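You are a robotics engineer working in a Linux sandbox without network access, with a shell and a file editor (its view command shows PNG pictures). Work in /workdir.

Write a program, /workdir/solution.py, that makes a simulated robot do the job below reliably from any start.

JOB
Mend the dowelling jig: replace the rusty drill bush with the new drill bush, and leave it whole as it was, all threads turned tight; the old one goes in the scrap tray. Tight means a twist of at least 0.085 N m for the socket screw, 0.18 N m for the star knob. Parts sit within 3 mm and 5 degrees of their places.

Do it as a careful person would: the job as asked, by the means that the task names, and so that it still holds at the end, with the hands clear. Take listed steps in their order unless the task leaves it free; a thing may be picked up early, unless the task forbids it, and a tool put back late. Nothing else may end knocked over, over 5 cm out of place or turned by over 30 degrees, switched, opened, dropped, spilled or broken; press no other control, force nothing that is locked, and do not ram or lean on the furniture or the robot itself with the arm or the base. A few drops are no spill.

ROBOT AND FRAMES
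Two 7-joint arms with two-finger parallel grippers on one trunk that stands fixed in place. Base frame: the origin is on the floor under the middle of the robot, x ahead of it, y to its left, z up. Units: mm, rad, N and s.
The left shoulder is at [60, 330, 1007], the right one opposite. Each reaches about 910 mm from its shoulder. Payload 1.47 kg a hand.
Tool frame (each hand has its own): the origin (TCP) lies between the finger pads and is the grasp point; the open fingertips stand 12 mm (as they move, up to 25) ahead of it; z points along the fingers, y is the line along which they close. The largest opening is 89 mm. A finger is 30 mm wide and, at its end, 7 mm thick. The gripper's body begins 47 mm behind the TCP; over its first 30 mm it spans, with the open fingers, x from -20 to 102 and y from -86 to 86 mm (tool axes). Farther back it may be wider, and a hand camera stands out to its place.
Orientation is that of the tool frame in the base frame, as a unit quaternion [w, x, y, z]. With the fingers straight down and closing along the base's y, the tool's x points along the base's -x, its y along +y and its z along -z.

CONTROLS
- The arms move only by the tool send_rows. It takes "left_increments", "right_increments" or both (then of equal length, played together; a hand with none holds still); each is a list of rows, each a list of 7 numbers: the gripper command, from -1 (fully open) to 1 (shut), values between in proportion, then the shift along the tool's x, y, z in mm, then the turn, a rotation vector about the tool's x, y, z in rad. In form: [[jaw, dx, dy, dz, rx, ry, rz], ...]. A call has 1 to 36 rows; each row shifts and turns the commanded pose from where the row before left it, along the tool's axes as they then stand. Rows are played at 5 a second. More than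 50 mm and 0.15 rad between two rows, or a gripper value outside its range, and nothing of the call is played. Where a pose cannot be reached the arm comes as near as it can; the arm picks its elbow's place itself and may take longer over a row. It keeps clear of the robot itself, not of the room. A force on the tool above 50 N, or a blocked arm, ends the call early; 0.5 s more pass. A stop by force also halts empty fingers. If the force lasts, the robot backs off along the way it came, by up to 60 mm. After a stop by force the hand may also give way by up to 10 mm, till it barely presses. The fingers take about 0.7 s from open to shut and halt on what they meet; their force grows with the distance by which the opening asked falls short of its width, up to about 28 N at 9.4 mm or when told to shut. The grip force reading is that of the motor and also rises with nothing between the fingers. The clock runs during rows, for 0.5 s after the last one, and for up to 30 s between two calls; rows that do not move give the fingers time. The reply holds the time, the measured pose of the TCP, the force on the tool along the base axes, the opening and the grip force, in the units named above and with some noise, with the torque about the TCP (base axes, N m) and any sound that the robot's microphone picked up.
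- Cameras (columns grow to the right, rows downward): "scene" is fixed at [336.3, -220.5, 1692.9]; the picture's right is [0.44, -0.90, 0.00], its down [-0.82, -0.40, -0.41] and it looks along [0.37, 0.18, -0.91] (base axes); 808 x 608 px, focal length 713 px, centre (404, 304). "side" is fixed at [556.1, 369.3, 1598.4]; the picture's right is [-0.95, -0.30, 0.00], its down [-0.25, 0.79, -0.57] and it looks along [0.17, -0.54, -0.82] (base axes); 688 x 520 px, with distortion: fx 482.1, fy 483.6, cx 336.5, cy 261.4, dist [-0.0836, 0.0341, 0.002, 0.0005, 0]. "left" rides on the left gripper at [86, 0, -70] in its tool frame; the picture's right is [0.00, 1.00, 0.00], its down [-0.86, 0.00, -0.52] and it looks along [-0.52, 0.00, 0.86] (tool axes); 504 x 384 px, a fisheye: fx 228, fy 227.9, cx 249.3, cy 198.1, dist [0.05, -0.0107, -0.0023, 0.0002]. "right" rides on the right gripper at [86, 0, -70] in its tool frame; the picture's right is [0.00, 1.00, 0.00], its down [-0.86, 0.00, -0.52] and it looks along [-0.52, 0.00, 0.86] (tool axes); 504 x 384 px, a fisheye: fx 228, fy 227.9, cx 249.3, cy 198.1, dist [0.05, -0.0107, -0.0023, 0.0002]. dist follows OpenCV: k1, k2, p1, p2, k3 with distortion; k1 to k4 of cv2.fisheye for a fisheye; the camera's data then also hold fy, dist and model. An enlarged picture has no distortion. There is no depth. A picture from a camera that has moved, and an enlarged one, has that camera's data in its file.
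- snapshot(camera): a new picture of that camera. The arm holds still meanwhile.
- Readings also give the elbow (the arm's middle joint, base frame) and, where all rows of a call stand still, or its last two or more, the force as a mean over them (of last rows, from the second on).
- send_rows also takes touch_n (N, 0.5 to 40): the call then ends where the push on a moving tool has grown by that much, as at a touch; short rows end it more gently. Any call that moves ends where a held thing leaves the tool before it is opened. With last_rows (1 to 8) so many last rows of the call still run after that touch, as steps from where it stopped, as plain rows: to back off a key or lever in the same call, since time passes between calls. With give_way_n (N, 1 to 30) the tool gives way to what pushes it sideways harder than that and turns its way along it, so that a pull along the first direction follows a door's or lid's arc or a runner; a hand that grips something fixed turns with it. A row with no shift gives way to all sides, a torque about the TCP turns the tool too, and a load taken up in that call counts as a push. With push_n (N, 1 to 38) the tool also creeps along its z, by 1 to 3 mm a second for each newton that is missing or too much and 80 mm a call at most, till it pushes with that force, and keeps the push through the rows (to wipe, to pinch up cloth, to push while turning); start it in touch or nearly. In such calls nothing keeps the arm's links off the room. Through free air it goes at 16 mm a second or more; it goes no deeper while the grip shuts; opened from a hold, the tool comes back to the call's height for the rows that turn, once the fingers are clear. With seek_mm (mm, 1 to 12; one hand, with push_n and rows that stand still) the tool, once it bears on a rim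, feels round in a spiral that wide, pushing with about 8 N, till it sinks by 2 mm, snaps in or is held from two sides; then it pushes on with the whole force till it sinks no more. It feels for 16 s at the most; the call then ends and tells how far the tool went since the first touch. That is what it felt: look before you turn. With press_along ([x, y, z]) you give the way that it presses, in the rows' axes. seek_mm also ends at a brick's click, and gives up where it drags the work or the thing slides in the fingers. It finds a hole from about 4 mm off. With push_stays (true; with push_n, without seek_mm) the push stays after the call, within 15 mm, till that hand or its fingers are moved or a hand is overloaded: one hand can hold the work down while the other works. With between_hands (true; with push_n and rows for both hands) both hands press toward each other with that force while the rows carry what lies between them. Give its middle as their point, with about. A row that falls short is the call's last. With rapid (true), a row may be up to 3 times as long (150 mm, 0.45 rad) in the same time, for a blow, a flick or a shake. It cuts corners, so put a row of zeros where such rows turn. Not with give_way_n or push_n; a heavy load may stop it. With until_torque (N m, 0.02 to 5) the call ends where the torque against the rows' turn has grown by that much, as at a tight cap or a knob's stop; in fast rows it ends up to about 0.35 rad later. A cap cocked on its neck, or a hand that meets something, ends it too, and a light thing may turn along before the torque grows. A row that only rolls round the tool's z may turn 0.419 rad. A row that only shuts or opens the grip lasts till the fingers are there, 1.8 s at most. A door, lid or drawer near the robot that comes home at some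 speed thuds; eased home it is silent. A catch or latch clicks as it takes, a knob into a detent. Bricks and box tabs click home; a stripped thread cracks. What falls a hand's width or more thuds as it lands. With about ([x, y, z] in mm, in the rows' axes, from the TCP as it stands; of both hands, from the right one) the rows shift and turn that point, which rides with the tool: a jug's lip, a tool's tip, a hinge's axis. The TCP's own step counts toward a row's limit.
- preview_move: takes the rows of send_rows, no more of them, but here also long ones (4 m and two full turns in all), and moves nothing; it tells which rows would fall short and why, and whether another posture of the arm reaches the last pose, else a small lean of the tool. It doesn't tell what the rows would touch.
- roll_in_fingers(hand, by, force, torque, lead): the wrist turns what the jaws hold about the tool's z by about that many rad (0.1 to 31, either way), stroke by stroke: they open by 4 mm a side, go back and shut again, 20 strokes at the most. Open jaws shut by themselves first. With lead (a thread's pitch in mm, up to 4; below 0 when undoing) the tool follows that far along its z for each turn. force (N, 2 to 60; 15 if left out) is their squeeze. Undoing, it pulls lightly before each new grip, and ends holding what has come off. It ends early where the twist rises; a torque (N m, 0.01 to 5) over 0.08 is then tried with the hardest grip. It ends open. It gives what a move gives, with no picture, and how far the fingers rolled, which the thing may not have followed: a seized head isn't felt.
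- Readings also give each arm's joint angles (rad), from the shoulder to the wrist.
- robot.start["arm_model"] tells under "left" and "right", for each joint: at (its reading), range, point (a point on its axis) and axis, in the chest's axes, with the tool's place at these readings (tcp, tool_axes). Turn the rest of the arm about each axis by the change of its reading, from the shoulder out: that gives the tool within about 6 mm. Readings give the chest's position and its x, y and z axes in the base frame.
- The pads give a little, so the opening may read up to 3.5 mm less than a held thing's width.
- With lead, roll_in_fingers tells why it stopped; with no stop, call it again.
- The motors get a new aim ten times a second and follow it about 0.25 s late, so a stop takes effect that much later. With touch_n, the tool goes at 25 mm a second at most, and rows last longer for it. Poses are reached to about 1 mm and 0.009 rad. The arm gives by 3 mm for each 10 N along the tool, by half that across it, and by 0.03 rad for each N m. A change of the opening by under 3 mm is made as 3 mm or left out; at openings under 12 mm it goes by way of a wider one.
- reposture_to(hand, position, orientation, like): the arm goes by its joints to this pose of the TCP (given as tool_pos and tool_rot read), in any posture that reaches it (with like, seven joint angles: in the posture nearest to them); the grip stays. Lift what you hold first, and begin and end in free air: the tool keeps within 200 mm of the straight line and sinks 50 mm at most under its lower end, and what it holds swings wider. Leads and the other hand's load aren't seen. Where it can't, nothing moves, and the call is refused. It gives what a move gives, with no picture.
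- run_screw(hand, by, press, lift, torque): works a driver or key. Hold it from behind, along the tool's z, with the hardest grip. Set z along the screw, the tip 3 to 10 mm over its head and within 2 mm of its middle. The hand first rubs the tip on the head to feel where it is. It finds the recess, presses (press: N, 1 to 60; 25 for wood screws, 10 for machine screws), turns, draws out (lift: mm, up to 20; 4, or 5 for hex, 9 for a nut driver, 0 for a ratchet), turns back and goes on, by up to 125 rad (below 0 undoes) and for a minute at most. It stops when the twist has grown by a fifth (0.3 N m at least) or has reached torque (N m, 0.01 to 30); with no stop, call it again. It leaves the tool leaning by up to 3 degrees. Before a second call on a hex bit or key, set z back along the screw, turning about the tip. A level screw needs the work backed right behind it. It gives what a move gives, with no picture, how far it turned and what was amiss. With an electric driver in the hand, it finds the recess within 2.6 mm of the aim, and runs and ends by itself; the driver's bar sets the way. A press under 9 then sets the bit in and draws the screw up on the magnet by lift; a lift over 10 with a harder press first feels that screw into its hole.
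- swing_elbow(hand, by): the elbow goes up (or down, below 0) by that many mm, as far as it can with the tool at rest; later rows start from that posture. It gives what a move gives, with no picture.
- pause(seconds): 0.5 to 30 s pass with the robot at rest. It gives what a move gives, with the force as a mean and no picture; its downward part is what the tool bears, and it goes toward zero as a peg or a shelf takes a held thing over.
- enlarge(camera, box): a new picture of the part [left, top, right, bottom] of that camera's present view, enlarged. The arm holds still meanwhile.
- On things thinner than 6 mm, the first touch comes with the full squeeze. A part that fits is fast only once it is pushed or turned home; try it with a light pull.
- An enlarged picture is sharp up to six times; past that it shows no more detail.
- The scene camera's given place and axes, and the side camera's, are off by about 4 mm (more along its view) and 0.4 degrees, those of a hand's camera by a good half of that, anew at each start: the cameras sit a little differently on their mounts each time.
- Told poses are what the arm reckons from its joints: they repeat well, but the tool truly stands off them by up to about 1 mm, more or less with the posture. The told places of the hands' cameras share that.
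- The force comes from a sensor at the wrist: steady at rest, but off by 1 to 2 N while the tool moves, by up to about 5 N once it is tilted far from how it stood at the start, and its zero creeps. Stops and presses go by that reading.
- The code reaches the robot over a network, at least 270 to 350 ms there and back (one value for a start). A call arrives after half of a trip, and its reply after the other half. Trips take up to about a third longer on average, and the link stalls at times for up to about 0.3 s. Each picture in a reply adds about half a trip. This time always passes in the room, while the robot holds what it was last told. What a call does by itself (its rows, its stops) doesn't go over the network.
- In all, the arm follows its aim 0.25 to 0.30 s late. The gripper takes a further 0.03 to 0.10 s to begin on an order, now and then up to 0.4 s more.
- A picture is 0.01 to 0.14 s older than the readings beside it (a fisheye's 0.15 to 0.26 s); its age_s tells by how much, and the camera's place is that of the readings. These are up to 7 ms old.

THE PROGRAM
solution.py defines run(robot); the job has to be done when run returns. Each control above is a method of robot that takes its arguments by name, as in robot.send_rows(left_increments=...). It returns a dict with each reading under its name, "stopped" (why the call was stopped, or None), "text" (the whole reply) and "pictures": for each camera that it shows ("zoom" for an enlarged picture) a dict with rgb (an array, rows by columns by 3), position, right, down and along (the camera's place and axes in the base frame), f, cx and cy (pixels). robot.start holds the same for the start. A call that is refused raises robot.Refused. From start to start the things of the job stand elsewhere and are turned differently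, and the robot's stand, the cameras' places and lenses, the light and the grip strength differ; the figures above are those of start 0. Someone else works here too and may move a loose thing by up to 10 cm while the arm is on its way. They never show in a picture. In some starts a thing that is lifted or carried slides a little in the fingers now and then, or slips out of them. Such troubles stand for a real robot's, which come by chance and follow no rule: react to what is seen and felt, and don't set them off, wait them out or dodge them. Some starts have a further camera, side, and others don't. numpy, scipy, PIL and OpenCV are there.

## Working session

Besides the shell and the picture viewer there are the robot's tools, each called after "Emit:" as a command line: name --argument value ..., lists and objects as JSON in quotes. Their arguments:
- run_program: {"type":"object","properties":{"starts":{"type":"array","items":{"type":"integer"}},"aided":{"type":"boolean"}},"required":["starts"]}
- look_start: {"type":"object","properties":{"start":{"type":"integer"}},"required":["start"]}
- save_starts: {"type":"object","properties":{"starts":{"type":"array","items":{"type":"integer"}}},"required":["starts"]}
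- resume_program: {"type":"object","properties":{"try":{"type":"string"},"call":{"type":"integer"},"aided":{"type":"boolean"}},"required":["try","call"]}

Start 0 reads:
time_s: 0.0
left_tool_pos: [457.4, 70.7, 1044.7]
left_tool_rot: [0.0, 0.0, 1.0, 0.0]
left_wrist_force: [0.0, 0.0, 0.0]
left_torque: [0.0, 0.0, 0.0]
left_gripper_width: 88.7
left_grasp_force: 0.0
left_joint angles: [0.487, -0.017, 0.089, 1.838, 0.002, 1.321, -2.566]
left_elbow: [98.9, 304.1, 1300.9]
right_tool_pos: [369.3, -278.8, 1073.2]
right_tool_rot: [0.0, 0.0, 1.0, 0.0]
right_wrist_force: [0.0, 0.0, 0.0]
right_torque: [0.0, 0.0, 0.0]
right_gripper_width: 88.7
right_grasp_force: 0.0
right_joint angles: [1.246, -0.838, -0.693, 2.215, -0.496, 1.625, -2.431]
right_elbow: [31.0, -521.3, 1232.8]
chest position: [0.1, 0.1, 1007.1]
chest axes: [[1.0, 0.0, 0.0], [0.0, 1.0, 0.0], [0.0, 0.0, 1.0]]
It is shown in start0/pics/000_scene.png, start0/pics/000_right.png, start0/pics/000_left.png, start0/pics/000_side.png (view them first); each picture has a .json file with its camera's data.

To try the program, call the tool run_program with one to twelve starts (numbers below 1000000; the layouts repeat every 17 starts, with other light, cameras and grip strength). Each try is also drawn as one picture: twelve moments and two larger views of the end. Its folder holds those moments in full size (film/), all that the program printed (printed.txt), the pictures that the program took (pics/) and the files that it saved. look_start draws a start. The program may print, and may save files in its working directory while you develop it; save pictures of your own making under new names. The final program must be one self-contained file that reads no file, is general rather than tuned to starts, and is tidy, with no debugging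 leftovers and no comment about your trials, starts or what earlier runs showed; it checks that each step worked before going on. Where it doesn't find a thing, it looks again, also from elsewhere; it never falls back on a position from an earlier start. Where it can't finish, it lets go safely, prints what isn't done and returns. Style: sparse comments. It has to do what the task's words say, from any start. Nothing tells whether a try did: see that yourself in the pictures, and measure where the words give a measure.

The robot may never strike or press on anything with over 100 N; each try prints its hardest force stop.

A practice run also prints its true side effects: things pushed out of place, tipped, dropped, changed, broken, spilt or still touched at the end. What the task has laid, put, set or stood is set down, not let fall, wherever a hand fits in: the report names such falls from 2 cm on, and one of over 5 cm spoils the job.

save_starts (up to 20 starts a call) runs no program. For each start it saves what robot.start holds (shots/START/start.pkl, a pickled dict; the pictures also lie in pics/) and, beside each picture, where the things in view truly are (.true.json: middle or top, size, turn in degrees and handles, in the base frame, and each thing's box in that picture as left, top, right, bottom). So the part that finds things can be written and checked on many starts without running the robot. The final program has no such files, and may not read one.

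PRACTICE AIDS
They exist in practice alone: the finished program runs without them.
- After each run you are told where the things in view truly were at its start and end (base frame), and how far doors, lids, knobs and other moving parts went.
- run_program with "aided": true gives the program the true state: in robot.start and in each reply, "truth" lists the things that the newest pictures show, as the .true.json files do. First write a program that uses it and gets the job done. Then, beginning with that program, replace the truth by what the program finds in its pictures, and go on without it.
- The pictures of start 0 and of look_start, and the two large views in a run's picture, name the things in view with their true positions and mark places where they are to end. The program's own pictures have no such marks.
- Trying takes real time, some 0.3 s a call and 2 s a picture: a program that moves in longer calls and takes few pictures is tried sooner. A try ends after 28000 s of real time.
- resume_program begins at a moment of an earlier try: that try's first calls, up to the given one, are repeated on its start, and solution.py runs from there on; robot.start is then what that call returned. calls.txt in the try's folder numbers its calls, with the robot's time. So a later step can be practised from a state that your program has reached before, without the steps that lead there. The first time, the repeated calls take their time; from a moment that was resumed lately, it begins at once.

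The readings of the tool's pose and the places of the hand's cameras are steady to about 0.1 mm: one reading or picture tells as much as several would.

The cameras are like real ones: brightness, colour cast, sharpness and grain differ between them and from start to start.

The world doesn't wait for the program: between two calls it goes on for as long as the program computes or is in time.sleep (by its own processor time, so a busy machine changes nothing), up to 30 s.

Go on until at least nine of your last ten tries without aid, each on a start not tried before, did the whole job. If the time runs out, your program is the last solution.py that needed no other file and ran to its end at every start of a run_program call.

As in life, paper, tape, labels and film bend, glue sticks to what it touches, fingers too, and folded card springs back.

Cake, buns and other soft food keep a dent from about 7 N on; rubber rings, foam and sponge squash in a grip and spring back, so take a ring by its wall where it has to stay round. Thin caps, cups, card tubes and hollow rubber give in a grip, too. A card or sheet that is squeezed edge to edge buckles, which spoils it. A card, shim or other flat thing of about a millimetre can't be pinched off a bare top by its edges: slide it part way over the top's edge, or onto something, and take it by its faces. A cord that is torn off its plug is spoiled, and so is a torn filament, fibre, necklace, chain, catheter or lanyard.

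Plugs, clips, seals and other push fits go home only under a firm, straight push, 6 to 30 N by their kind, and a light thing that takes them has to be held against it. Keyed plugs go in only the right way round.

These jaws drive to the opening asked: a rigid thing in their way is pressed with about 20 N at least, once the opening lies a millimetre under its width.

```bash
cd /workdir; ls -laR . | head -50; for f in start0/pics/*.json; do echo $f; cat $f; echo; done; nproc; python3 -V
```

```text
.:
total 16
drwxr-xr-x  4 agent agent 4096 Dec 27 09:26 .
drwxr-xr-x 22 root  root  4096 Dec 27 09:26 ..
drwxr-xr-x  2 agent agent 4096 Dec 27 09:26 pics
drwxr-xr-x  3 agent agent 4096 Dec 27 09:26 start0

./pics:
total 8
drwxr-xr-x 2 agent agent 4096 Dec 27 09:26 .
drwxr-xr-x 4 agent agent 4096 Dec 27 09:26 ..

./start0:
total 12
drwxr-xr-x 3 agent agent 4096 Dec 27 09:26 .
drwxr-xr-x 4 agent agent 4096 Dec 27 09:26 ..
drwxr-xr-x 2 agent agent 4096 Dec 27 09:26 pics

./start0/pics:
total 1876
drwxr-xr-x 2 agent agent   4096 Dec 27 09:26 .
drwxr-xr-x 3 agent agent   4096 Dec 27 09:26 ..
-rw-r--r-- 1 agent agent    267 Jan  1  1970 000_left.json
-rw-r--r-- 1 agent agent 322240 Jan  1  1970 000_left.png
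-rw-r--r-- 1 agent agent    270 Jan  1  1970 000_right.json
-rw-r--r-- 1 agent agent 304161 Jan  1  1970 000_right.png
-rw-r--r-- 1 agent agent    193 Jan  1  1970 000_scene.json
-rw-r--r-- 1 agent agent 694091 Jan  1  1970 000_scene.png
-rw-r--r-- 1 agent agent    274 Jan  1  1970 000_side.json
-rw-r--r-- 1 agent agent 566485 Jan  1  1970 000_side.png
start0/pics/000_left.json
{"position": [371.4, 71.5, 1115.2], "right": [-0.001, 1.0, -0.0005], "down": [0.8562, 0.0011, 0.5167], "along": [0.5167, 0.0001, -0.8562], "f": 228.0, "cx": 249.3, "cy": 198.1, "fy": 227.9, "dist": [0.05, -0.0107, -0.0023, 0.0002], "model": "fisheye", "age_s": 0.187}
start0/pics/000_right.json
{"position": [282.6, -278.3, 1143.7], "right": [-0.0012, 1.0, -0.0005], "down": [0.8562, 0.0013, 0.5167], "along": [0.5167, 0.0002, -0.8562], "f": 228.0, "cx": 249.3, "cy": 198.1, "fy": 227.9, "dist": [0.05, -0.0107, -0.0023, 0.0002], "model": "fisheye", "age_s": 0.156}
start0/pics/000_scene.json
{"position": [336.3, -220.5, 1692.9], "right": [0.4376, -0.8992, 0.0], "down": [-0.8213, -0.3997, -0.407], "along": [0.366, 0.1781, -0.9134], "f": 712.9, "cx": 404.0, "cy": 304.0, "age_s": 0.1}
start0/pics/000_side.json
{"position": [556.1, 369.3, 1598.4], "right": [-0.9534, -0.3017, 0.0], "down": [-0.2487, 0.7861, -0.5659], "along": [0.1707, -0.5396, -0.8245], "f": 482.1, "cx": 336.5, "cy": 261.4, "fy": 483.6, "dist": [-0.0836, 0.0341, 0.002, 0.0005, 0], "model": "radial", "age_s": 0.062}
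2
Python 3.13.15
```

View /workdir/start0/pics/000_scene.png

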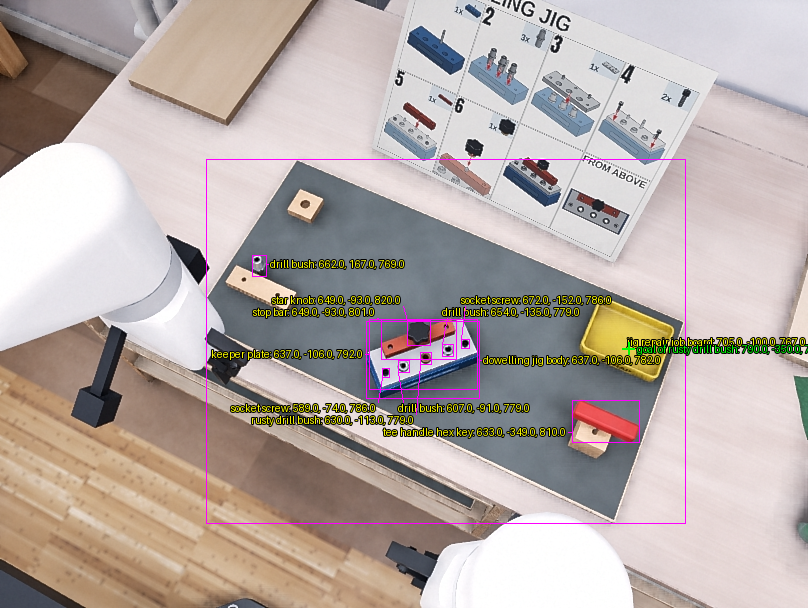

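View /workdir/start0/pics/000_right.png

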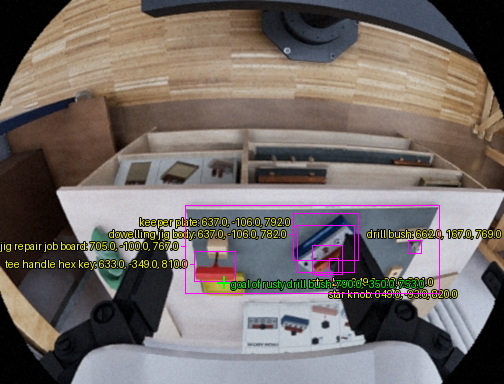

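View /workdir/start0/pics/000_left.png

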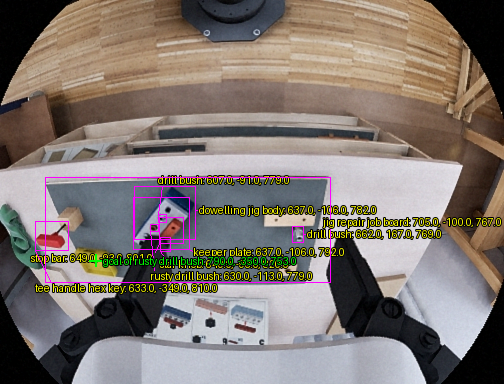

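View /workdir/start0/pics/000_side.png

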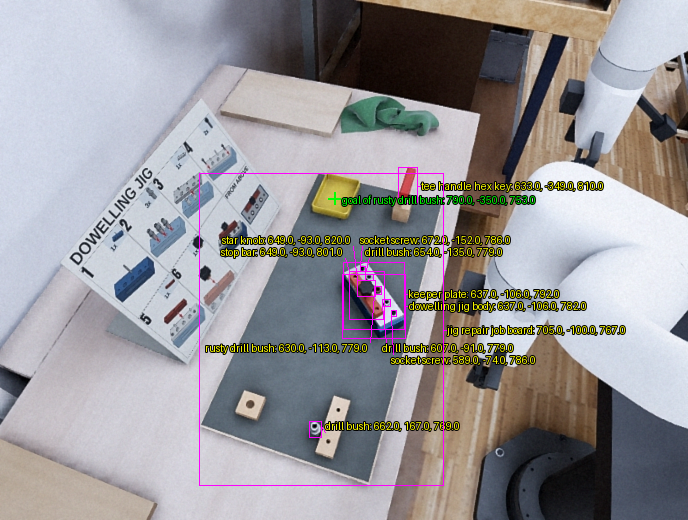

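Emit:
save_starts --starts '[0,1,2,3,4,5,6,7,8,9,10,11,12,13,14,15,16]'

```text
shots/0: start.pkl, pics/000_scene.true.json, pics/000_right.true.json, pics/000_left.true.json, pics/000_side.true.json
shots/1: start.pkl, pics/000_scene.true.json, pics/000_right.true.json, pics/000_left.true.json, pics/000_side.true.json
shots/2: start.pkl, pics/000_scene.true.json, pics/000_right.true.json, pics/000_left.true.json, pics/000_side.true.json
shots/3: start.pkl, pics/000_scene.true.json, pics/000_right.true.json, pics/000_left.true.json, pics/000_side.true.json
shots/4: start.pkl, pics/000_scene.true.json, pics/000_right.true.json, pics/000_left.true.json, pics/000_side.true.json
shots/5: start.pkl, pics/000_scene.true.json, pics/000_right.true.json, pics/000_left.true.json, pics/000_side.true.json
shots/6: start.pkl, pics/000_scene.true.json, pics/000_right.true.json, pics/000_left.true.json, pics/000_side.true.json
shots/7: start.pkl, pics/000_scene.true.json, pics/000_right.true.json, pics/000_left.true.json, pics/000_side.true.json
shots/8: start.pkl, pics/000_scene.true.json, pics/000_right.true.json, pics/000_left.true.json, pics/000_side.true.json
shots/9: start.pkl, pics/000_scene.true.json, pics/000_right.true.json, pics/000_left.true.json, pics/000_side.true.json
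shots/10: start.pkl, pics/000_scene.true.json, pics/000_right.true.json, pics/000_left.true.json, pics/000_side.true.json
shots/11: start.pkl, pics/000_scene.true.json, pics/000_right.true.json, pics/000_left.true.json, pics/000_side.true.json
shots/12: start.pkl, pics/000_scene.true.json, pics/000_right.true.json, pics/000_left.true.json, pics/000_side.true.json
shots/13: start.pkl, pics/000_scene.true.json, pics/000_right.true.json, pics/000_left.true.json, pics/000_side.true.json
shots/14: start.pkl, pics/000_scene.true.json, pics/000_right.true.json, pics/000_left.true.json, pics/000_side.true.json
shots/15: start.pkl, pics/000_scene.true.json, pics/000_right.true.json, pics/000_left.true.json, pics/000_side.true.json
shots/16: start.pkl, pics/000_scene.true.json, pics/000_right.true.json, pics/000_left.true.json, pics/000_side.true.json
```

```bash
cd /workdir; ls shots/0 shots/0/pics shots/1/pics; cat shots/0/pics/000_scene.true.json; python3 -c "
import pickle
s=pickle.load(open('shots/0/start.pkl','rb'))
for k,v in s.items():
    if k=='pictures':
        for c,p in v.items(): print(c,{a:(b if a!='rgb' else b.shape) for a,b in p.items()})
    else: print(k,repr(v))
"; python3 -c "import cv2,scipy,numpy;print(cv2.__version__,scipy.__version__,numpy.__version__)"; pip list 2>/dev/null
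```

```text
shots/0:
pics
start.pkl

shots/0/pics:
000_left.json
000_left.png
000_left.true.json
000_right.json
000_right.png
000_right.true.json
000_scene.json
000_scene.png
000_scene.true.json
000_side.json
000_side.png
000_side.true.json

shots/1/pics:
000_left.json
000_left.png
000_left.true.json
000_right.json
000_right.png
000_right.true.json
000_scene.json
000_scene.png
000_scene.true.json
000_side.json
000_side.png
000_side.true.json
{"time_s": 0.0, "things": [{"name": "dowelling jig body", "centre": [637.0, -106.0, 782.0], "size": [144.0, 56.0, 67.0], "yaw": -43.0, "tilt": 0, "foot_top_z": [749.0, 816.0], "box": [366, 321, 479, 398]}, {"name": "drill bush", "centre": [607.0, -91.0, 779.0], "size": [20.0, 19.0, 40.0], "yaw": -43.0, "tilt": 0, "foot_top_z": [759.0, 799.0], "box": [398, 360, 409, 372]}, {"name": "drill bush", "centre": [662.0, 167.0, 769.0], "size": [20.0, 19.0, 40.0], "yaw": -64.0, "tilt": 0, "foot_top_z": [749.0, 789.0], "box": [252, 255, 266, 276]}, {"name": "drill bush", "centre": [654.0, -135.0, 779.0], "size": [20.0, 19.0, 40.0], "yaw": -43.0, "tilt": 0, "foot_top_z": [759.0, 799.0], "box": [442, 344, 453, 356]}, {"name": "keeper plate", "centre": [637.0, -106.0, 792.0], "size": [136.0, 52.0, 19.0], "yaw": -43.0, "tilt": 0, "foot_top_z": [783.0, 802.0], "box": [369, 319, 477, 389]}, {"name": "stop bar", "centre": [649.0, -93.0, 801.0], "size": [100.0, 18.0, 16.0], "yaw": -43.0, "tilt": 0, "foot_top_z": [793.0, 809.0], "box": [381, 319, 456, 359]}, {"name": "socket screw", "centre": [589.0, -74.0, 786.0], "size": [10.0, 10.0, 26.0], "yaw": -43.0, "tilt": 0, "foot_top_z": [773.0, 799.0], "box": [382, 368, 389, 377]}, {"name": "socket screw", "centre": [672.0, -152.0, 786.0], "size": [10.0, 10.0, 26.0], "yaw": -43.0, "tilt": 0, "foot_top_z": [773.0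, 799.0], "box": [461, 339, 469, 348]}, {"name": "star knob", "centre": [649.0, -93.0, 820.0], "size": [32.0, 28.0, 22.0], "yaw": -43.0, "tilt": 0, "foot_top_z": [809.0, 831.0], "box": [407, 320, 430, 345]}, {"name": "rusty drill bush", "centre": [630.0, -113.0, 779.0], "size": [20.0, 19.0, 40.0], "yaw": -43.0, "tilt": 0, "foot_top_z": [759.0, 799.0], "box": [420, 352, 431, 364]}, {"name": "scrap tray", "top": [790.0, -350.0, 753.0], "size": [100.0, 76.0], "yaw": -90.0}, {"name": "tee handle hex key", "centre": [633.0, -349.0, 810.0], "size": [76.0, 20.0, 112.0], "yaw": -90.0, "tilt": 2, "foot_top_z": [753.0, 867.0], "box": [572, 400, 639, 442]}, {"name": "jig repair job board", "centre": [705.0, -100.0, 767.0], "size": [640.0, 310.0, 54.0], "yaw": -90.0, "tilt": 0, "foot_top_z": [740.0, 794.0], "box": [206, 159, 685, 523]}]}stopped None
text 'time_s: 0.0\nleft_tool_pos: [457.4, 70.7, 1044.7]\nleft_tool_rot: [0.0, 0.0, 1.0, 0.0]\nleft_wrist_force: [0.0, 0.0, 0.0]\nleft_torque: [0.0, 0.0, 0.0]\nleft_gripper_width: 88.7\nleft_grasp_force: 0.0\nleft_joint angles: [0.487, -0.017, 0.089, 1.838, 0.002, 1.321, -2.566]\nleft_elbow: [98.9, 304.1, 1300.9]\nright_tool_pos: [369.3, -278.8, 1073.2]\nright_tool_rot: [0.0, 0.0, 1.0, 0.0]\nright_wrist_force: [0.0, 0.0, 0.0]\nright_torque: [0.0, 0.0, 0.0]\nright_gripper_width: 88.7\nright_grasp_force: 0.0\nright_joint angles: [1.246, -0.838, -0.693, 2.215, -0.496, 1.625, -2.431]\nright_elbow: [31.0, -521.3, 1232.8]\nchest position: [0.1, 0.1, 1007.1]\nchest axes: [[1.0, 0.0, 0.0], [0.0, 1.0, 0.0], [0.0, 0.0, 1.0]]'
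time_s 0.0
left_tool_pos [457.4, 70.7, 1044.7]
left_tool_rot [0.0, 0.0, 1.0, 0.0]
left_wrist_force [0.0, 0.0, 0.0]
left_torque [0.0, 0.0, 0.0]
left_gripper_width 88.7
left_grasp_force 0.0
left_joint angles [0.487, -0.017, 0.089, 1.838, 0.002, 1.321, -2.566]
left_elbow [98.9, 304.1, 1300.9]
right_tool_pos [369.3, -278.8, 1073.2]
right_tool_rot [0.0, 0.0, 1.0, 0.0]
right_wrist_force [0.0, 0.0, 0.0]
right_torque [0.0, 0.0, 0.0]
right_gripper_width 88.7
right_grasp_force 0.0
right_joint angles [1.246, -0.838, -0.693, 2.215, -0.496, 1.625, -2.431]
right_elbow [31.0, -521.3, 1232.8]
chest position [0.1, 0.1, 1007.1]
chest axes [[1.0, 0.0, 0.0], [0.0, 1.0, 0.0], [0.0, 0.0, 1.0]]
scene {'position': array([ 336.3, -220.5, 1692.9]), 'right': array([ 0.4376, -0.8992,  0.    ]), 'down': array([-0.8213, -0.3997, -0.407 ]), 'along': array([ 0.366 ,  0.1781, -0.9134]), 'f': 712.9, 'cx': 404.0, 'cy': 304.0, 'age_s': 0.1, 'rgb': (608, 808, 3)}
right {'position': array([ 282.6, -278.3, 1143.7]), 'right': array([-1.2e-03,  1.0e+00, -5.0e-04]), 'down': array([0.8562, 0.0013, 0.5167]), 'along': array([ 5.167e-01,  2.000e-04, -8.562e-01]), 'f': 228.0, 'cx': 249.3, 'cy': 198.1, 'fy': 227.9, 'dist': array([ 0.05  , -0.0107, -0.0023,  0.0002]), 'model': 'fisheye', 'age_s': 0.156, 'rgb': (384, 504, 3)}
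left {'position': array([ 371.4,   71.5, 1115.2]), 'right': array([-1.e-03,  1.e+00, -5.e-04]), 'down': array([0.8562, 0.0011, 0.5167]), 'along': array([ 5.167e-01,  1.000e-04, -8.562e-01]), 'f': 228.0, 'cx': 249.3, 'cy': 198.1, 'fy': 227.9, 'dist': array([ 0.05  , -0.0107, -0.0023,  0.0002]), 'model': 'fisheye', 'age_s': 0.187, 'rgb': (384, 504, 3)}
side {'position': array([ 556.1,  369.3, 1598.4]), 'right': array([-0.9534, -0.3017,  0.    ]), 'down': array([-0.2487,  0.7861, -0.5659]), 'along': array([ 0.1707, -0.5396, -0.8245]), 'f': 482.1, 'cx': 336.5, 'cy': 261.4, 'fy': 483.6, 'dist': array([-0.0836,  0.0341,  0.002 ,  0.0005,  0.    ]), 'model': 'radial', 'age_s': 0.062, 'rgb': (520, 688, 3)}
arm_model {'left': {'at': [0.4873, -0.01745, 0.08971, 1.83731, 0.00157, 1.32156, -2.56476], 'range': [[-3.05433, 3.05433], [-2.02458, 2.05949], [-3.05433, 3.05433], [-0.05236, 3.15905], [-3.05433, 3.05433], [-1.65806, 3.10669], [-3.05433, 3.05433]], 'point': [[60.0, 330.0, 0.0], [60.0, 330.0, 0.0], [55.5, 332.4, 293.0], [99.5, 303.7, 293.9], [393.7, 112.3, 284.5], [393.7, 112.3, 284.5], [457.4, 70.8, 187.5]], 'axis': [[0.0, 0.0, -1.0], [0.4682, 0.8836, 0.0], [0.0154, -0.0081, -0.9999], [0.5455, 0.8381, 0.0016], [-0.8124, 0.5283, 0.2466], [0.5452, 0.8383, 0.0], [-0.0001, 0.0, 1.0]], 'slides': [False, False, False, False, False, False, False], 'tcp': [457.4, 70.8, 37.7], 'tool_axes': [[-1.0, -0.0001, -0.0001], [-0.0001, 1.0, 0.0], [0.0001, 0.0, -1.0]]}, 'right': {'at': [1.24651, -0.83706, -0.69255, 2.21552, -0.49498, 1.62525, -2.43177], 'range': [[-3.05433, 3.05433], [-2.02458, 2.05949], [-3.05433, 3.05433], [-0.05236, 3.15905], [-3.05433, 3.05433], [-1.65806, 3.10669], [-3.05433, 3.05433]], 'point': [[60.0, -330.0, 0.0], [60.0, -330.0, 0.0], [-9.3, -536.3, 196.2], [31.1, -521.3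, 226.2], [311.6, -328.7, 313.0], [311.6, -328.7, 313.0], [369.2, -279.1, 216.0]], 'axis': [[0.0, 0.0, 1.0], [-0.9479, 0.3186, 0.0], [-0.2366, -0.704, 0.6697], [-0.5933, 0.6505, 0.4742], [0.7572, 0.6509, 0.0544], [-0.6519, 0.7583, -0.0001], [0.0001, 0.0, -1.0]], 'slides': [False, False, False, False, False, False, False], 'tcp': [369.2, -279.1, 66.2], 'tool_axes': [[-1.0, -0.0002, -0.0001], [-0.0002, 1.0, 0.0], [0.0001, 0.0, -1.0]]}}
4.12.0 1.16.1 2.3.5
```

```bash
cd /workdir; cat > show.py <<'E'
import json,pickle,sys
for i in range(17):
    s=pickle.load(open(f'shots/{i}/start.pkl','rb'))
    print('==',i,s['left_tool_pos'],s['right_tool_pos'],s['chest position'],list(s['pictures']), s['pictures']['scene']['position'],s['pictures']['scene']['f'],s['pictures']['scene']['rgb'].shape,s['pictures']['left']['rgb'].shape,s['pictures']['left'].get('model'),s['pictures']['left']['f'])
    t=json.load(open(f'shots/{i}/pics/000_scene.true.json'))
    for th in t['things']:
        print('   ',th['name'],th.get('centre',th.get('top')),th['size'],th['yaw'],th.get('tilt'),th.get('foot_top_z'))
E
python3 show.py
```

```text
== 0 [457.4, 70.7, 1044.7] [369.3, -278.8, 1073.2] [0.1, 0.1, 1007.1] ['scene', 'right', 'left', 'side'] [ 336.3 -220.5 1692.9] 712.9 (608, 808, 3) (384, 504, 3) fisheye 228.0
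    dowelling jig body [637.0, -106.0, 782.0] [144.0, 56.0, 67.0] -43.0 0 [749.0, 816.0]
    drill bush [607.0, -91.0, 779.0] [20.0, 19.0, 40.0] -43.0 0 [759.0, 799.0]
    drill bush [662.0, 167.0, 769.0] [20.0, 19.0, 40.0] -64.0 0 [749.0, 789.0]
    drill bush [654.0, -135.0, 779.0] [20.0, 19.0, 40.0] -43.0 0 [759.0, 799.0]
    keeper plate [637.0, -106.0, 792.0] [136.0, 52.0, 19.0] -43.0 0 [783.0, 802.0]
    stop bar [649.0, -93.0, 801.0] [100.0, 18.0, 16.0] -43.0 0 [793.0, 809.0]
    socket screw [589.0, -74.0, 786.0] [10.0, 10.0, 26.0] -43.0 0 [773.0, 799.0]
    socket screw [672.0, -152.0, 786.0] [10.0, 10.0, 26.0] -43.0 0 [773.0, 799.0]
    star knob [649.0, -93.0, 820.0] [32.0, 28.0, 22.0] -43.0 0 [809.0, 831.0]
    rusty drill bush [630.0, -113.0, 779.0] [20.0, 19.0, 40.0] -43.0 0 [759.0, 799.0]
    scrap tray [790.0, -350.0, 753.0] [100.0, 76.0] -90.0 None None
    tee handle hex key [633.0, -349.0, 810.0] [76.0, 20.0, 112.0] -90.0 2 [753.0, 867.0]
    jig repair job board [705.0, -100.0, 767.0] [640.0, 310.0, 54.0] -90.0 0 [740.0, 794.0]
== 1 [459.7, 58.1, 978.0] [446.9, -307.8, 1003.9] [0.2, 0.2, 1007.1] ['scene', 'right', 'left', 'side'] [ 478.3 -469.8 2038.7] 835.2 (608, 808, 3) (384, 504, 3) fisheye 228.0
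    dowelling jig body [619.0, -166.0, 782.0] [144.0, 56.0, 67.0] -105.0 0 [749.0, 816.0]
    drill bush [618.0, -133.0, 779.0] [20.0, 19.0, 40.0] -105.0 0 [759.0, 799.0]
    drill bush [832.0, 131.0, 769.0] [20.0, 19.0, 40.0] 174.0 0 [749.0, 789.0]
    drill bush [601.0, -194.0, 779.0] [20.0, 19.0, 40.0] -105.0 0 [759.0, 799.0]
    keeper plate [619.0, -166.0, 792.0] [136.0, 52.0, 19.0] -105.0 0 [783.0, 802.0]
    stop bar [636.0, -171.0, 801.0] [100.0, 18.0, 16.0] -105.0 0 [793.0, 809.0]
    socket screw [625.0, -109.0, 786.0] [10.0, 10.0, 26.0] -105.0 0 [773.0, 799.0]
    socket screw [594.0, -218.0, 786.0] [10.0, 10.0, 26.0] -105.0 0 [773.0, 799.0]
    star knob [636.0, -171.0, 820.0] [32.0, 28.0, 22.0] -105.0 0 [809.0, 831.0]
    rusty drill bush [610.0, -163.0, 779.0] [20.0, 19.0, 40.0] -105.0 0 [759.0, 799.0]
    scrap tray [790.0, -350.0, 753.0] [100.0, 76.0] -90.0 None None
    tee handle hex key [633.0, -349.0, 810.0] [76.0, 20.0, 112.0] -90.0 2 [753.0, 867.0]
    jig repair job board [705.0, -100.0, 767.0] [640.0, 310.0, 54.0] -90.0 0 [740.0, 794.0]
    scrap tray [790.0, -350.0, 760.0] [110.0, 85.0, 22.0] -90.0 0 [749.0, 771.0]
== 2 [500.7, 106.3, 1038.0] [389.8, -364.5, 1064.3] [0.0, -0.0, 1007.1] ['scene', 'right', 'left', 'side'] [ 501.2 -123.5 1781.7] 766.3 (608, 808, 3) (384, 504, 3) fisheye 228.0
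    dowelling jig body [704.0, -205.0, 782.0] [144.0, 56.0, 67.0] -40.0 0 [749.0, 816.0]
    drill bush [673.0, -192.0, 779.0] [20.0, 19.0, 40.0] -40.0 0 [759.0, 799.0]
    drill bush [840.0, 148.0, 749.0] [20.0, 19.0, 40.0] 22.0 82 [734.0, 764.0]
    drill bush [722.0, -233.0, 779.0] [20.0, 19.0, 40.0] -40.0 0 [759.0, 799.0]
    keeper plate [704.0, -205.0, 792.0] [136.0, 52.0, 19.0] -40.0 0 [783.0, 802.0]
    stop bar [715.0, -192.0, 801.0] [100.0, 18.0, 16.0] -40.0 0 [793.0, 809.0]
    socket screw [654.0, -176.0, 786.0] [10.0, 10.0, 26.0] -40.0 0 [773.0, 799.0]
    socket screw [741.0, -249.0, 786.0] [10.0, 10.0, 26.0] -40.0 0 [773.0, 799.0]
    star knob [715.0, -192.0, 820.0] [32.0, 28.0, 22.0] -40.0 0 [809.0, 831.0]
    rusty drill bush [698.0, -213.0, 779.0] [20.0, 19.0, 40.0] -40.0 0 [759.0, 799.0]
    scrap tray [790.0, -450.0, 753.0] [100.0, 76.0] -90.0 None None
    tee handle hex key [633.0, -449.0, 810.0] [76.0, 20.0, 112.0] -90.0 2 [753.0, 867.0]
== 3 [458.1, 63.3, 1021.8] [406.4, -282.4, 1108.6] [-0.1, 0.0, 1007.2] ['scene', 'right', 'left', 'side'] [ 342.5   97.6 2028.4] 835.2 (608, 808, 3) (384, 504, 3) fisheye 228.0
    dowelling jig body [656.0, -158.0, 782.0] [144.0, 56.0, 67.0] -147.0 0 [749.0, 816.0]
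    drill bush [678.0, -132.0, 779.0] [20.0, 19.0, 40.0] -147.0 0 [759.0, 799.0]
    drill bush [743.0, 171.0, 769.0] [20.0, 19.0, 40.0] -42.0 0 [749.0, 789.0]
    drill bush [624.0, -167.0, 779.0] [20.0, 19.0, 40.0] -147.0 0 [759.0, 799.0]
    keeper plate [656.0, -158.0, 792.0] [136.0, 52.0, 19.0] -147.0 0 [783.0, 802.0]
    stop bar [665.0, -172.0, 801.0] [100.0, 18.0, 16.0] -147.0 0 [793.0, 809.0]
    socket screw [699.0, -119.0, 786.0] [10.0, 10.0, 26.0] -147.0 0 [773.0, 799.0]
    socket screw [603.0, -180.0, 786.0] [10.0, 10.0, 26.0] -147.0 0 [773.0, 799.0]
    star knob [665.0, -172.0, 820.0] [32.0, 28.0, 22.0] -147.0 0 [809.0, 831.0]
    rusty drill bush [651.0, -149.0, 779.0] [20.0, 19.0, 40.0] -147.0 0 [759.0, 799.0]
    scrap tray [790.0, -350.0, 753.0] [100.0, 76.0] -90.0 None None
    tee handle hex key [633.0, -349.0, 810.0] [76.0, 20.0, 112.0] -90.0 2 [753.0, 867.0]
    jig repair job board [705.0, -100.0, 767.0] [640.0, 310.0, 54.0] -90.0 0 [740.0, 794.0]
== 4 [380.6, 88.7, 1100.0] [397.5, -237.2, 1061.7] [0.0, -0.1, 1007.1] ['scene', 'right', 'left', 'side'] [ 405.5 -277.4 1745.6] 824.9 (608, 808, 3) (384, 504, 3) fisheye 228.0
    dowelling jig body [663.0, -128.0, 782.0] [144.0, 56.0, 67.0] -135.0 0 [749.0, 816.0]
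    drill bush [679.0, -98.0, 779.0] [20.0, 19.0, 40.0] -135.0 0 [759.0, 799.0]
    drill bush [782.0, 184.0, 760.0] [20.0, 19.0, 40.0] -19.0 0 [740.0, 780.0]
    drill bush [634.0, -143.0, 779.0] [20.0, 19.0, 40.0] -135.0 0 [759.0, 799.0]
    keeper plate [664.0, -128.0, 792.0] [136.0, 52.0, 19.0] -135.0 0 [783.0, 802.0]
    stop bar [675.0, -140.0, 801.0] [100.0, 18.0, 16.0] -135.0 0 [793.0, 809.0]
    socket screw [697.0, -81.0, 786.0] [10.0, 10.0, 26.0] -135.0 0 [773.0, 799.0]
    socket screw [616.0, -161.0, 786.0] [10.0, 10.0, 26.0] -135.0 0 [773.0, 799.0]
    star knob [675.0, -140.0, 820.0] [32.0, 28.0, 22.0] -135.0 0 [809.0, 831.0]
    rusty drill bush [656.0, -121.0, 779.0] [20.0, 19.0, 40.0] -135.0 0 [759.0, 799.0]
    scrap tray [790.0, -400.0, 753.0] [100.0, 76.0] -90.0 None None
    tee handle hex key [633.0, -399.0, 810.0] [76.0, 20.0, 112.0] -90.0 2 [753.0, 867.0]
    jig repair job board [705.0, -150.0, 767.0] [640.0, 310.0, 54.0] -90.0 0 [740.0, 794.0]
== 5 [389.2, 43.1, 1059.8] [392.4, -244.6, 1077.8] [-0.0, -0.1, 1007.0] ['scene', 'right', 'left', 'side'] [ 433.8 -237.  1743.7] 760.8 (608, 808, 3) (384, 504, 3) fisheye 228.0
    dowelling jig body [723.0, -186.0, 782.0] [144.0, 56.0, 67.0] -93.0 0 [749.0, 816.0]
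    drill bush [715.0, -153.0, 779.0] [20.0, 19.0, 40.0] -93.0 0 [759.0, 799.0]
    drill bush [797.0, 78.0, 769.0] [20.0, 19.0, 40.0] -74.0 0 [749.0, 789.0]
    drill bush [712.0, -217.0, 779.0] [20.0, 19.0, 40.0] -93.0 0 [759.0, 799.0]
    keeper plate [724.0, -186.0, 792.0] [136.0, 52.0, 19.0] -93.0 0 [783.0, 802.0]
    stop bar [741.0, -187.0, 801.0] [100.0, 18.0, 16.0] -93.0 0 [793.0, 809.0]
    socket screw [717.0, -128.0, 786.0] [10.0, 10.0, 26.0] -93.0 0 [773.0, 799.0]
    socket screw [710.0, -242.0, 786.0] [10.0, 10.0, 26.0] -93.0 0 [773.0, 799.0]
    star knob [740.0, -187.0, 820.0] [32.0, 28.0, 22.0] -93.0 0 [809.0, 831.0]
    rusty drill bush [713.0, -185.0, 779.0] [20.0, 19.0, 40.0] -93.0 0 [759.0, 799.0]
    scrap tray [840.0, -450.0, 753.0] [100.0, 76.0] -90.0 None None
    tee handle hex key [683.0, -449.0, 810.0] [76.0, 20.0, 112.0] -90.0 2 [753.0, 867.0]
== 6 [485.1, 95.8, 1021.6] [395.5, -239.3, 1107.9] [0.1, -0.1, 1007.0] ['scene', 'right', 'left', 'side'] [ 558.5 -188.2 1770.9] 675.9 (608, 808, 3) (384, 504, 3) fisheye 228.0
    dowelling jig body [634.0, -168.0, 782.0] [144.0, 56.0, 67.0] -124.0 0 [749.0, 816.0]
    drill bush [643.0, -136.0, 779.0] [20.0, 19.0, 40.0] -124.0 0 [759.0, 799.0]
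    drill bush [826.0, 93.0, 769.0] [20.0, 19.0, 40.0] 37.0 0 [749.0, 789.0]
    drill bush [607.0, -189.0, 779.0] [20.0, 19.0, 40.0] -124.0 0 [759.0, 799.0]
    keeper plate [634.0, -168.0, 792.0] [136.0, 52.0, 19.0] -124.0 0 [783.0, 802.0]
    stop bar [648.0, -177.0, 801.0] [100.0, 18.0, 16.0] -124.0 0 [793.0, 809.0]
    socket screw [657.0, -115.0, 786.0] [10.0, 10.0, 26.0] -124.0 0 [773.0, 799.0]
    socket screw [593.0, -209.0, 786.0] [10.0, 10.0, 26.0] -124.0 0 [773.0, 799.0]
    star knob [648.0, -177.0, 820.0] [32.0, 28.0, 22.0] -124.0 0 [809.0, 831.0]
    rusty drill bush [625.0, -162.0, 779.0] [20.0, 19.0, 40.0] -124.0 0 [759.0, 799.0]
    scrap tray [790.0, -450.0, 753.0] [100.0, 76.0] -90.0 None None
    tee handle hex key [633.0, -449.0, 810.0] [76.0, 20.0, 112.0] -90.0 2 [753.0, 867.0]
== 7 [417.3, 200.0, 1065.1] [370.1, -126.8, 1078.5] [0.3, -0.0, 1006.8] ['scene', 'right', 'left', 'side'] [ 339.1  -82.9 1725.3] 799.9 (608, 808, 3) (384, 504, 3) fisheye 228.0
    dowelling jig body [688.0, 12.0, 782.0] [144.0, 56.0, 67.0] -76.0 0 [749.0, 816.0]
    drill bush [671.0, 41.0, 779.0] [20.0, 19.0, 40.0] -76.0 0 [759.0, 799.0]
    drill bush [685.0, 138.0, 769.0] [20.0, 19.0, 40.0] -2.0 0 [749.0, 789.0]
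    drill bush [686.0, -21.0, 779.0] [20.0, 19.0, 40.0] -76.0 0 [759.0, 799.0]
    keeper plate [688.0, 12.0, 792.0] [136.0, 52.0, 19.0] -76.0 0 [783.0, 802.0]
    stop bar [705.0, 16.0, 801.0] [100.0, 18.0, 16.0] -76.0 0 [793.0, 809.0]
    socket screw [665.0, 65.0, 786.0] [10.0, 10.0, 26.0] -76.0 0 [773.0, 799.0]
    socket screw [692.0, -46.0, 786.0] [10.0, 10.0, 26.0] -76.0 0 [773.0, 799.0]
    star knob [705.0, 16.0, 820.0] [32.0, 28.0, 22.0] -76.0 0 [809.0, 831.0]
    rusty drill bush [679.0, 10.0, 779.0] [20.0, 19.0, 40.0] -76.0 0 [759.0, 799.0]
    scrap tray [790.0, -350.0, 753.0] [100.0, 76.0] -90.0 None None
    tee handle hex key [633.0, -349.0, 810.0] [76.0, 20.0, 112.0] -90.0 2 [753.0, 867.0]
== 8 [428.8, 174.7, 1023.6] [441.8, -137.5, 1065.4] [-0.1, 0.2, 1007.0] ['scene', 'right', 'left', 'side'] [ 512.9   16.5 1751.2] 629.0 (608, 808, 3) (384, 504, 3) fisheye 228.0
    dowelling jig body [648.0, 53.0, 782.0] [144.0, 56.0, 67.0] -130.0 0 [749.0, 816.0]
    drill bush [660.0, 84.0, 779.0] [20.0, 19.0, 40.0] -130.0 0 [759.0, 799.0]
    drill bush [766.0, 215.0, 769.0] [20.0, 19.0, 40.0] -169.0 0 [749.0, 789.0]
    drill bush [619.0, 35.0, 779.0] [20.0, 19.0, 40.0] -130.0 0 [759.0, 799.0]
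    keeper plate [648.0, 53.0, 792.0] [136.0, 52.0, 19.0] -130.0 0 [783.0, 802.0]
    stop bar [661.0, 43.0, 801.0] [100.0, 18.0, 16.0] -130.0 0 [793.0, 809.0]
    socket screw [677.0, 103.0, 786.0] [10.0, 10.0, 26.0] -130.0 0 [773.0, 799.0]
    socket screw [603.0, 16.0, 786.0] [10.0, 10.0, 26.0] -130.0 0 [773.0, 799.0]
    star knob [661.0, 42.0, 820.0] [32.0, 28.0, 22.0] -130.0 0 [809.0, 831.0]
    rusty drill bush [640.0, 60.0, 779.0] [20.0, 19.0, 40.0] -130.0 0 [759.0, 799.0]
    scrap tray [790.0, -350.0, 753.0] [100.0, 76.0] -90.0 None None
    tee handle hex key [636.0, -349.0, 810.0] [76.0, 20.0, 112.0] -90.0 2 [753.0, 867.0]
    jig repair job board [705.0, -100.0, 767.0] [640.0, 310.0, 54.0] -90.0 0 [740.0, 794.0]
== 9 [462.3, 25.8, 1037.6] [402.7, -350.7, 1043.0] [-0.1, 0.2, 1007.2] ['scene', 'right', 'left', 'side'] [ 535.9 -473.1 1723.4] 683.7 (608, 808, 3) (384, 504, 3) fisheye 228.0
    dowelling jig body [605.0, -185.0, 782.0] [144.0, 56.0, 67.0] -95.0 0 [749.0, 816.0]
    drill bush [598.0, -152.0, 779.0] [20.0, 19.0, 40.0] -95.0 0 [759.0, 799.0]
    drill bush [685.0, 147.0, 769.0] [20.0, 19.0, 40.0] -123.0 0 [749.0, 789.0]
    drill bush [592.0, -216.0, 779.0] [20.0, 19.0, 40.0] -95.0 0 [759.0, 799.0]
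    keeper plate [605.0, -185.0, 792.0] [136.0, 52.0, 19.0] -95.0 0 [783.0, 802.0]
    stop bar [622.0, -186.0, 801.0] [100.0, 18.0, 16.0] -95.0 0 [793.0, 809.0]
    socket screw [600.0, -127.0, 786.0] [10.0, 10.0, 26.0] -95.0 0 [773.0, 799.0]
    socket screw [589.0, -240.0, 786.0] [10.0, 10.0, 26.0] -95.0 0 [773.0, 799.0]
    star knob [622.0, -186.0, 820.0] [32.0, 28.0, 22.0] -95.0 0 [809.0, 831.0]
    rusty drill bush [595.0, -184.0, 779.0] [20.0, 19.0, 40.0] -95.0 0 [759.0, 799.0]
    scrap tray [790.0, -400.0, 753.0] [100.0, 76.0] -90.0 None None
    tee handle hex key [633.0, -399.0, 810.0] [76.0, 20.0, 112.0] -90.0 2 [753.0, 867.0]
    jig repair job board [705.0, -150.0, 767.0] [640.0, 310.0, 54.0] -90.0 0 [740.0, 794.0]
== 10 [462.8, -1.1, 1096.8] [372.0, -382.7, 1088.0] [-0.1, -0.1, 1007.1] ['scene', 'right', 'left', 'side'] [ 445.6 -219.3 1764.2] 616.8 (608, 808, 3) (384, 504, 3) fisheye 228.0
    dowelling jig body [648.0, -256.0, 782.0] [144.0, 56.0, 67.0] -57.0 0 [749.0, 816.0]
    drill bush [622.0, -235.0, 779.0] [20.0, 19.0, 40.0] -57.0 0 [759.0, 799.0]
    drill bush [728.0, 188.0, 760.0] [20.0, 19.0, 40.0] 95.0 0 [740.0, 780.0]
    drill bush [658.0, -289.0, 779.0] [20.0, 19.0, 40.0] -57.0 0 [759.0, 799.0]
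    keeper plate [648.0, -256.0, 792.0] [136.0, 52.0, 19.0] -57.0 0 [783.0, 802.0]
    stop bar [663.0, -247.0, 801.0] [100.0, 18.0, 16.0] -57.0 0 [793.0, 809.0]
    socket screw [609.0, -214.0, 786.0] [10.0, 10.0, 26.0] -57.0 0 [773.0, 799.0]
    socket screw [671.0, -309.0, 786.0] [10.0, 10.0, 26.0] -57.0 0 [773.0, 799.0]
    star knob [662.0, -247.0, 820.0] [32.0, 28.0, 22.0] -57.0 0 [809.0, 831.0]
    rusty drill bush [640.0, -262.0, 779.0] [20.0, 19.0, 40.0] -57.0 0 [759.0, 799.0]
    scrap tray [790.0, -400.0, 753.0] [100.0, 76.0] -90.0 None None
    tee handle hex key [633.0, -399.0, 810.0] [76.0, 20.0, 112.0] -90.0 2 [753.0, 867.0]
    jig repair job board [705.0, -150.0, 767.0] [640.0, 310.0, 54.0] -90.0 0 [740.0, 794.0]
== 11 [408.0, 219.0, 1029.4] [431.4, -166.6, 1026.4] [-0.1, 0.2, 1007.0] ['scene', 'right', 'left', 'side'] [ 433.1   98.  1723.5] 615.8 (608, 808, 3) (384, 504, 3) fisheye 228.0
    dowelling jig body [644.0, 41.0, 782.0] [144.0, 56.0, 67.0] -83.0 0 [749.0, 816.0]
    drill bush [630.0, 71.0, 779.0] [20.0, 19.0, 40.0] -83.0 0 [759.0, 799.0]
    drill bush [734.0, 241.0, 769.0] [20.0, 19.0, 40.0] 176.0 0 [749.0, 789.0]
    drill bush [638.0, 8.0, 779.0] [20.0, 19.0, 40.0] -83.0 0 [759.0, 799.0]
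    keeper plate [644.0, 41.0, 792.0] [136.0, 52.0, 19.0] -83.0 0 [783.0, 802.0]
    stop bar [661.0, 43.0, 801.0] [100.0, 18.0, 16.0] -83.0 0 [793.0, 809.0]
    socket screw [628.0, 96.0, 786.0] [10.0, 10.0, 26.0] -83.0 0 [773.0, 799.0]
    socket screw [641.0, -17.0, 786.0] [10.0, 10.0, 26.0] -83.0 0 [773.0, 799.0]
    star knob [661.0, 43.0, 820.0] [32.0, 28.0, 22.0] -83.0 0 [809.0, 831.0]
    rusty drill bush [634.0, 39.0, 779.0] [20.0, 19.0, 40.0] -83.0 0 [759.0, 799.0]
    scrap tray [790.0, -300.0, 753.0] [100.0, 76.0] -90.0 None None
    tee handle hex key [633.0, -299.0, 810.0] [76.0, 20.0, 112.0] -90.0 2 [753.0, 867.0]
    jig repair job board [705.0, -50.0, 767.0] [640.0, 310.0, 54.0] -90.0 0 [740.0, 794.0]
== 12 [453.6, 209.6, 1054.2] [439.4, -145.5, 1032.1] [0.0, -0.0, 1006.9] ['scene', 'right', 'left', 'side'] [ 318.5  227.8 2045. ] 835.2 (608, 808, 3) (384, 504, 3) fisheye 228.0
    dowelling jig body [671.0, 27.0, 782.0] [144.0, 56.0, 67.0] -63.0 0 [749.0, 816.0]
    drill bush [648.0, 52.0, 779.0] [20.0, 19.0, 40.0] -63.0 0 [759.0, 799.0]
    drill bush [758.0, 246.0, 760.0] [20.0, 19.0, 40.0] 16.0 0 [740.0, 780.0]
    drill bush [677.0, -6.0, 779.0] [20.0, 19.0, 40.0] -63.0 0 [759.0, 799.0]
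    keeper plate [671.0, 28.0, 792.0] [136.0, 52.0, 19.0] -63.0 0 [783.0, 802.0]
    stop bar [687.0, 35.0, 801.0] [100.0, 18.0, 16.0] -63.0 0 [793.0, 809.0]
    socket screw [637.0, 74.0, 786.0] [10.0, 10.0, 26.0] -63.0 0 [773.0, 799.0]
    socket screw [688.0, -28.0, 786.0] [10.0, 10.0, 26.0] -63.0 0 [773.0, 799.0]
    star knob [687.0, 35.0, 820.0] [32.0, 28.0, 22.0] -63.0 0 [809.0, 831.0]
    rusty drill bush [662.0, 23.0, 779.0] [20.0, 19.0, 40.0] -63.0 0 [759.0, 799.0]
    scrap tray [790.0, -350.0, 753.0] [100.0, 76.0] -90.0 None None
    tee handle hex key [633.0, -349.0, 810.0] [76.0, 20.0, 112.0] -90.0 2 [753.0, 867.0]
    jig repair job board [705.0, -100.0, 767.0] [640.0, 310.0, 54.0] -90.0 0 [740.0, 794.0]
== 13 [440.9, 141.0, 1019.2] [383.8, -258.5, 1108.0] [-0.0, -0.0, 1007.0] ['scene', 'right', 'left', 'side'] [ 447.9 -135.5 1749.2] 757.7 (608, 808, 3) (384, 504, 3) fisheye 228.0
    dowelling jig body [689.0, -113.0, 782.0] [144.0, 56.0, 67.0] -95.0 0 [749.0, 816.0]
    drill bush [682.0, -80.0, 779.0] [20.0, 19.0, 40.0] -95.0 0 [759.0, 799.0]
    drill bush [791.0, 289.0, 760.0] [20.0, 19.0, 40.0] -161.0 0 [740.0, 780.0]
    drill bush [677.0, -144.0, 779.0] [20.0, 19.0, 40.0] -95.0 0 [759.0, 799.0]
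    keeper plate [689.0, -113.0, 792.0] [136.0, 52.0, 19.0] -95.0 0 [783.0, 802.0]
    stop bar [706.0, -115.0, 801.0] [100.0, 18.0, 16.0] -95.0 0 [793.0, 809.0]
    socket screw [684.0, -56.0, 786.0] [10.0, 10.0, 26.0] -95.0 0 [773.0, 799.0]
    socket screw [675.0, -169.0, 786.0] [10.0, 10.0, 26.0] -95.0 0 [773.0, 799.0]
    star knob [706.0, -115.0, 820.0] [32.0, 28.0, 22.0] -95.0 0 [809.0, 831.0]
    rusty drill bush [679.0, -112.0, 779.0] [20.0, 19.0, 40.0] -95.0 0 [759.0, 799.0]
    scrap tray [790.0, -300.0, 753.0] [100.0, 76.0] -90.0 None None
    tee handle hex key [633.0, -299.0, 810.0] [76.0, 20.0, 112.0] -90.0 2 [753.0, 867.0]
    jig repair job board [705.0, -50.0, 767.0] [640.0, 310.0, 54.0] -90.0 0 [740.0, 794.0]
== 14 [369.6, 130.1, 1103.3] [410.3, -213.1, 1027.4] [-0.1, -0.0, 1007.0] ['scene', 'right', 'left', 'side'] [ 303.7  -63.9 1716.1] 835.2 (608, 808, 3) (384, 504, 3) fisheye 228.0
    dowelling jig body [701.0, -91.0, 782.0] [144.0, 56.0, 67.0] -134.0 0 [749.0, 816.0]
    drill bush [716.0, -61.0, 779.0] [20.0, 19.0, 40.0] -134.0 0 [759.0, 799.0]
    drill bush [713.0, 149.0, 769.0] [20.0, 19.0, 40.0] -61.0 0 [749.0, 789.0]
    drill bush [672.0, -107.0, 779.0] [20.0, 19.0, 40.0] -134.0 0 [759.0, 799.0]
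    keeper plate [701.0, -91.0, 792.0] [136.0, 52.0, 19.0] -134.0 0 [783.0, 802.0]
    stop bar [713.0, -103.0, 801.0] [100.0, 18.0, 16.0] -134.0 0 [793.0, 809.0]
    socket screw [733.0, -43.0, 786.0] [10.0, 10.0, 26.0] -134.0 0 [773.0, 799.0]
    socket screw [654.0, -125.0, 786.0] [10.0, 10.0, 26.0] -134.0 0 [773.0, 799.0]
    star knob [713.0, -103.0, 820.0] [32.0, 28.0, 22.0] -134.0 0 [809.0, 831.0]
    rusty drill bush [694.0, -84.0, 779.0] [20.0, 19.0, 40.0] -134.0 0 [759.0, 799.0]
    scrap tray [790.0, -350.0, 753.0] [100.0, 76.0] -90.0 None None
    tee handle hex key [633.0, -349.0, 810.0] [76.0, 20.0, 112.0] -90.0 2 [753.0, 867.0]
    jig repair job board [705.0, -100.0, 767.0] [640.0, 310.0, 54.0] -90.0 0 [740.0, 794.0]
== 15 [384.4, 73.9, 1083.7] [422.9, -325.8, 1049.1] [0.2, -0.2, 1007.1] ['scene', 'right', 'left', 'side'] [ 480.9 -141.4 1734.5] 649.3 (608, 808, 3) (384, 504, 3) fisheye 228.0
    dowelling jig body [634.0, -135.0, 782.0] [144.0, 56.0, 67.0] -68.0 0 [749.0, 816.0]
    drill bush [613.0, -109.0, 779.0] [20.0, 19.0, 40.0] -68.0 0 [759.0, 799.0]
    drill bush [755.0, 170.0, 769.0] [20.0, 19.0, 40.0] -105.0 0 [749.0, 789.0]
    drill bush [636.0, -168.0, 779.0] [20.0, 19.0, 40.0] -68.0 0 [759.0, 799.0]
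    keeper plate [634.0, -135.0, 792.0] [136.0, 52.0, 19.0] -68.0 0 [783.0, 802.0]
    stop bar [650.0, -129.0, 801.0] [100.0, 18.0, 16.0] -68.0 0 [793.0, 809.0]
    socket screw [603.0, -86.0, 786.0] [10.0, 10.0, 26.0] -68.0 0 [773.0, 799.0]
    socket screw [646.0, -192.0, 786.0] [10.0, 10.0, 26.0] -68.0 0 [773.0, 799.0]
    star knob [650.0, -129.0, 820.0] [32.0, 28.0, 22.0] -68.0 0 [809.0, 831.0]
    rusty drill bush [624.0, -139.0, 779.0] [20.0, 19.0, 40.0] -68.0 0 [759.0, 799.0]
    scrap tray [790.0, -350.0, 753.0] [100.0, 76.0] -90.0 None None
    tee handle hex key [633.0, -349.0, 810.0] [76.0, 20.0, 112.0] -90.0 2 [753.0, 867.0]
== 16 [458.0, 71.6, 1047.6] [376.8, -351.4, 1083.8] [-0.1, 0.0, 1007.0] ['scene', 'right', 'left', 'side'] [ 470.  -257.6 1748.1] 720.8 (608, 808, 3) (384, 504, 3) fisheye 228.0
    dowelling jig body [648.0, -202.0, 782.0] [144.0, 56.0, 67.0] -91.0 0 [749.0, 816.0]
    drill bush [639.0, -170.0, 779.0] [20.0, 19.0, 40.0] -91.0 0 [759.0, 799.0]
    drill bush [778.0, 136.0, 760.0] [20.0, 19.0, 40.0] -104.0 0 [740.0, 780.0]
    drill bush [637.0, -234.0, 779.0] [20.0, 19.0, 40.0] -91.0 0 [759.0, 799.0]
    keeper plate [648.0, -202.0, 792.0] [136.0, 52.0, 19.0] -91.0 0 [783.0, 802.0]
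    stop bar [665.0, -202.0, 801.0] [100.0, 18.0, 16.0] -91.0 0 [793.0, 809.0]
    socket screw [639.0, -145.0, 786.0] [10.0, 10.0, 26.0] -91.0 0 [773.0, 799.0]
    socket screw [636.0, -259.0, 786.0] [10.0, 10.0, 26.0] -91.0 0 [773.0, 799.0]
    star knob [665.0, -202.0, 820.0] [32.0, 28.0, 22.0] -91.0 0 [809.0, 831.0]
    rusty drill bush [638.0, -202.0, 779.0] [20.0, 19.0, 40.0] -91.0 0 [759.0, 799.0]
    scrap tray [790.0, -450.0, 753.0] [100.0, 76.0] -90.0 None None
    tee handle hex key [633.0, -449.0, 810.0] [76.0, 20.0, 112.0] -90.0 2 [753.0, 867.0]
```

```bash
cd /workdir; python3 -c "
import pickle,cv2,numpy as np
for k in range(3):
    ims=[]
    for i in range(k*6,k*6+6):
        if i>16: ims.append(np.zeros((500,660,3),np.uint8)); continue
        s=pickle.load(open(f'shots/{i}/start.pkl','rb'))
        im=cv2.resize(s['pictures']['scene']['rgb'],(660,500),interpolation=cv2.INTER_AREA)
        cv2.putText(im,str(i),(10,30),0,1,(255,0,0),2)
        ims.append(im)
    m=np.vstack([np.hstack(ims[:3]),np.hstack(ims[3:])])
    cv2.imwrite(f'm{k}.png',m[...,::-1])
"
```

```text
(no output)
```

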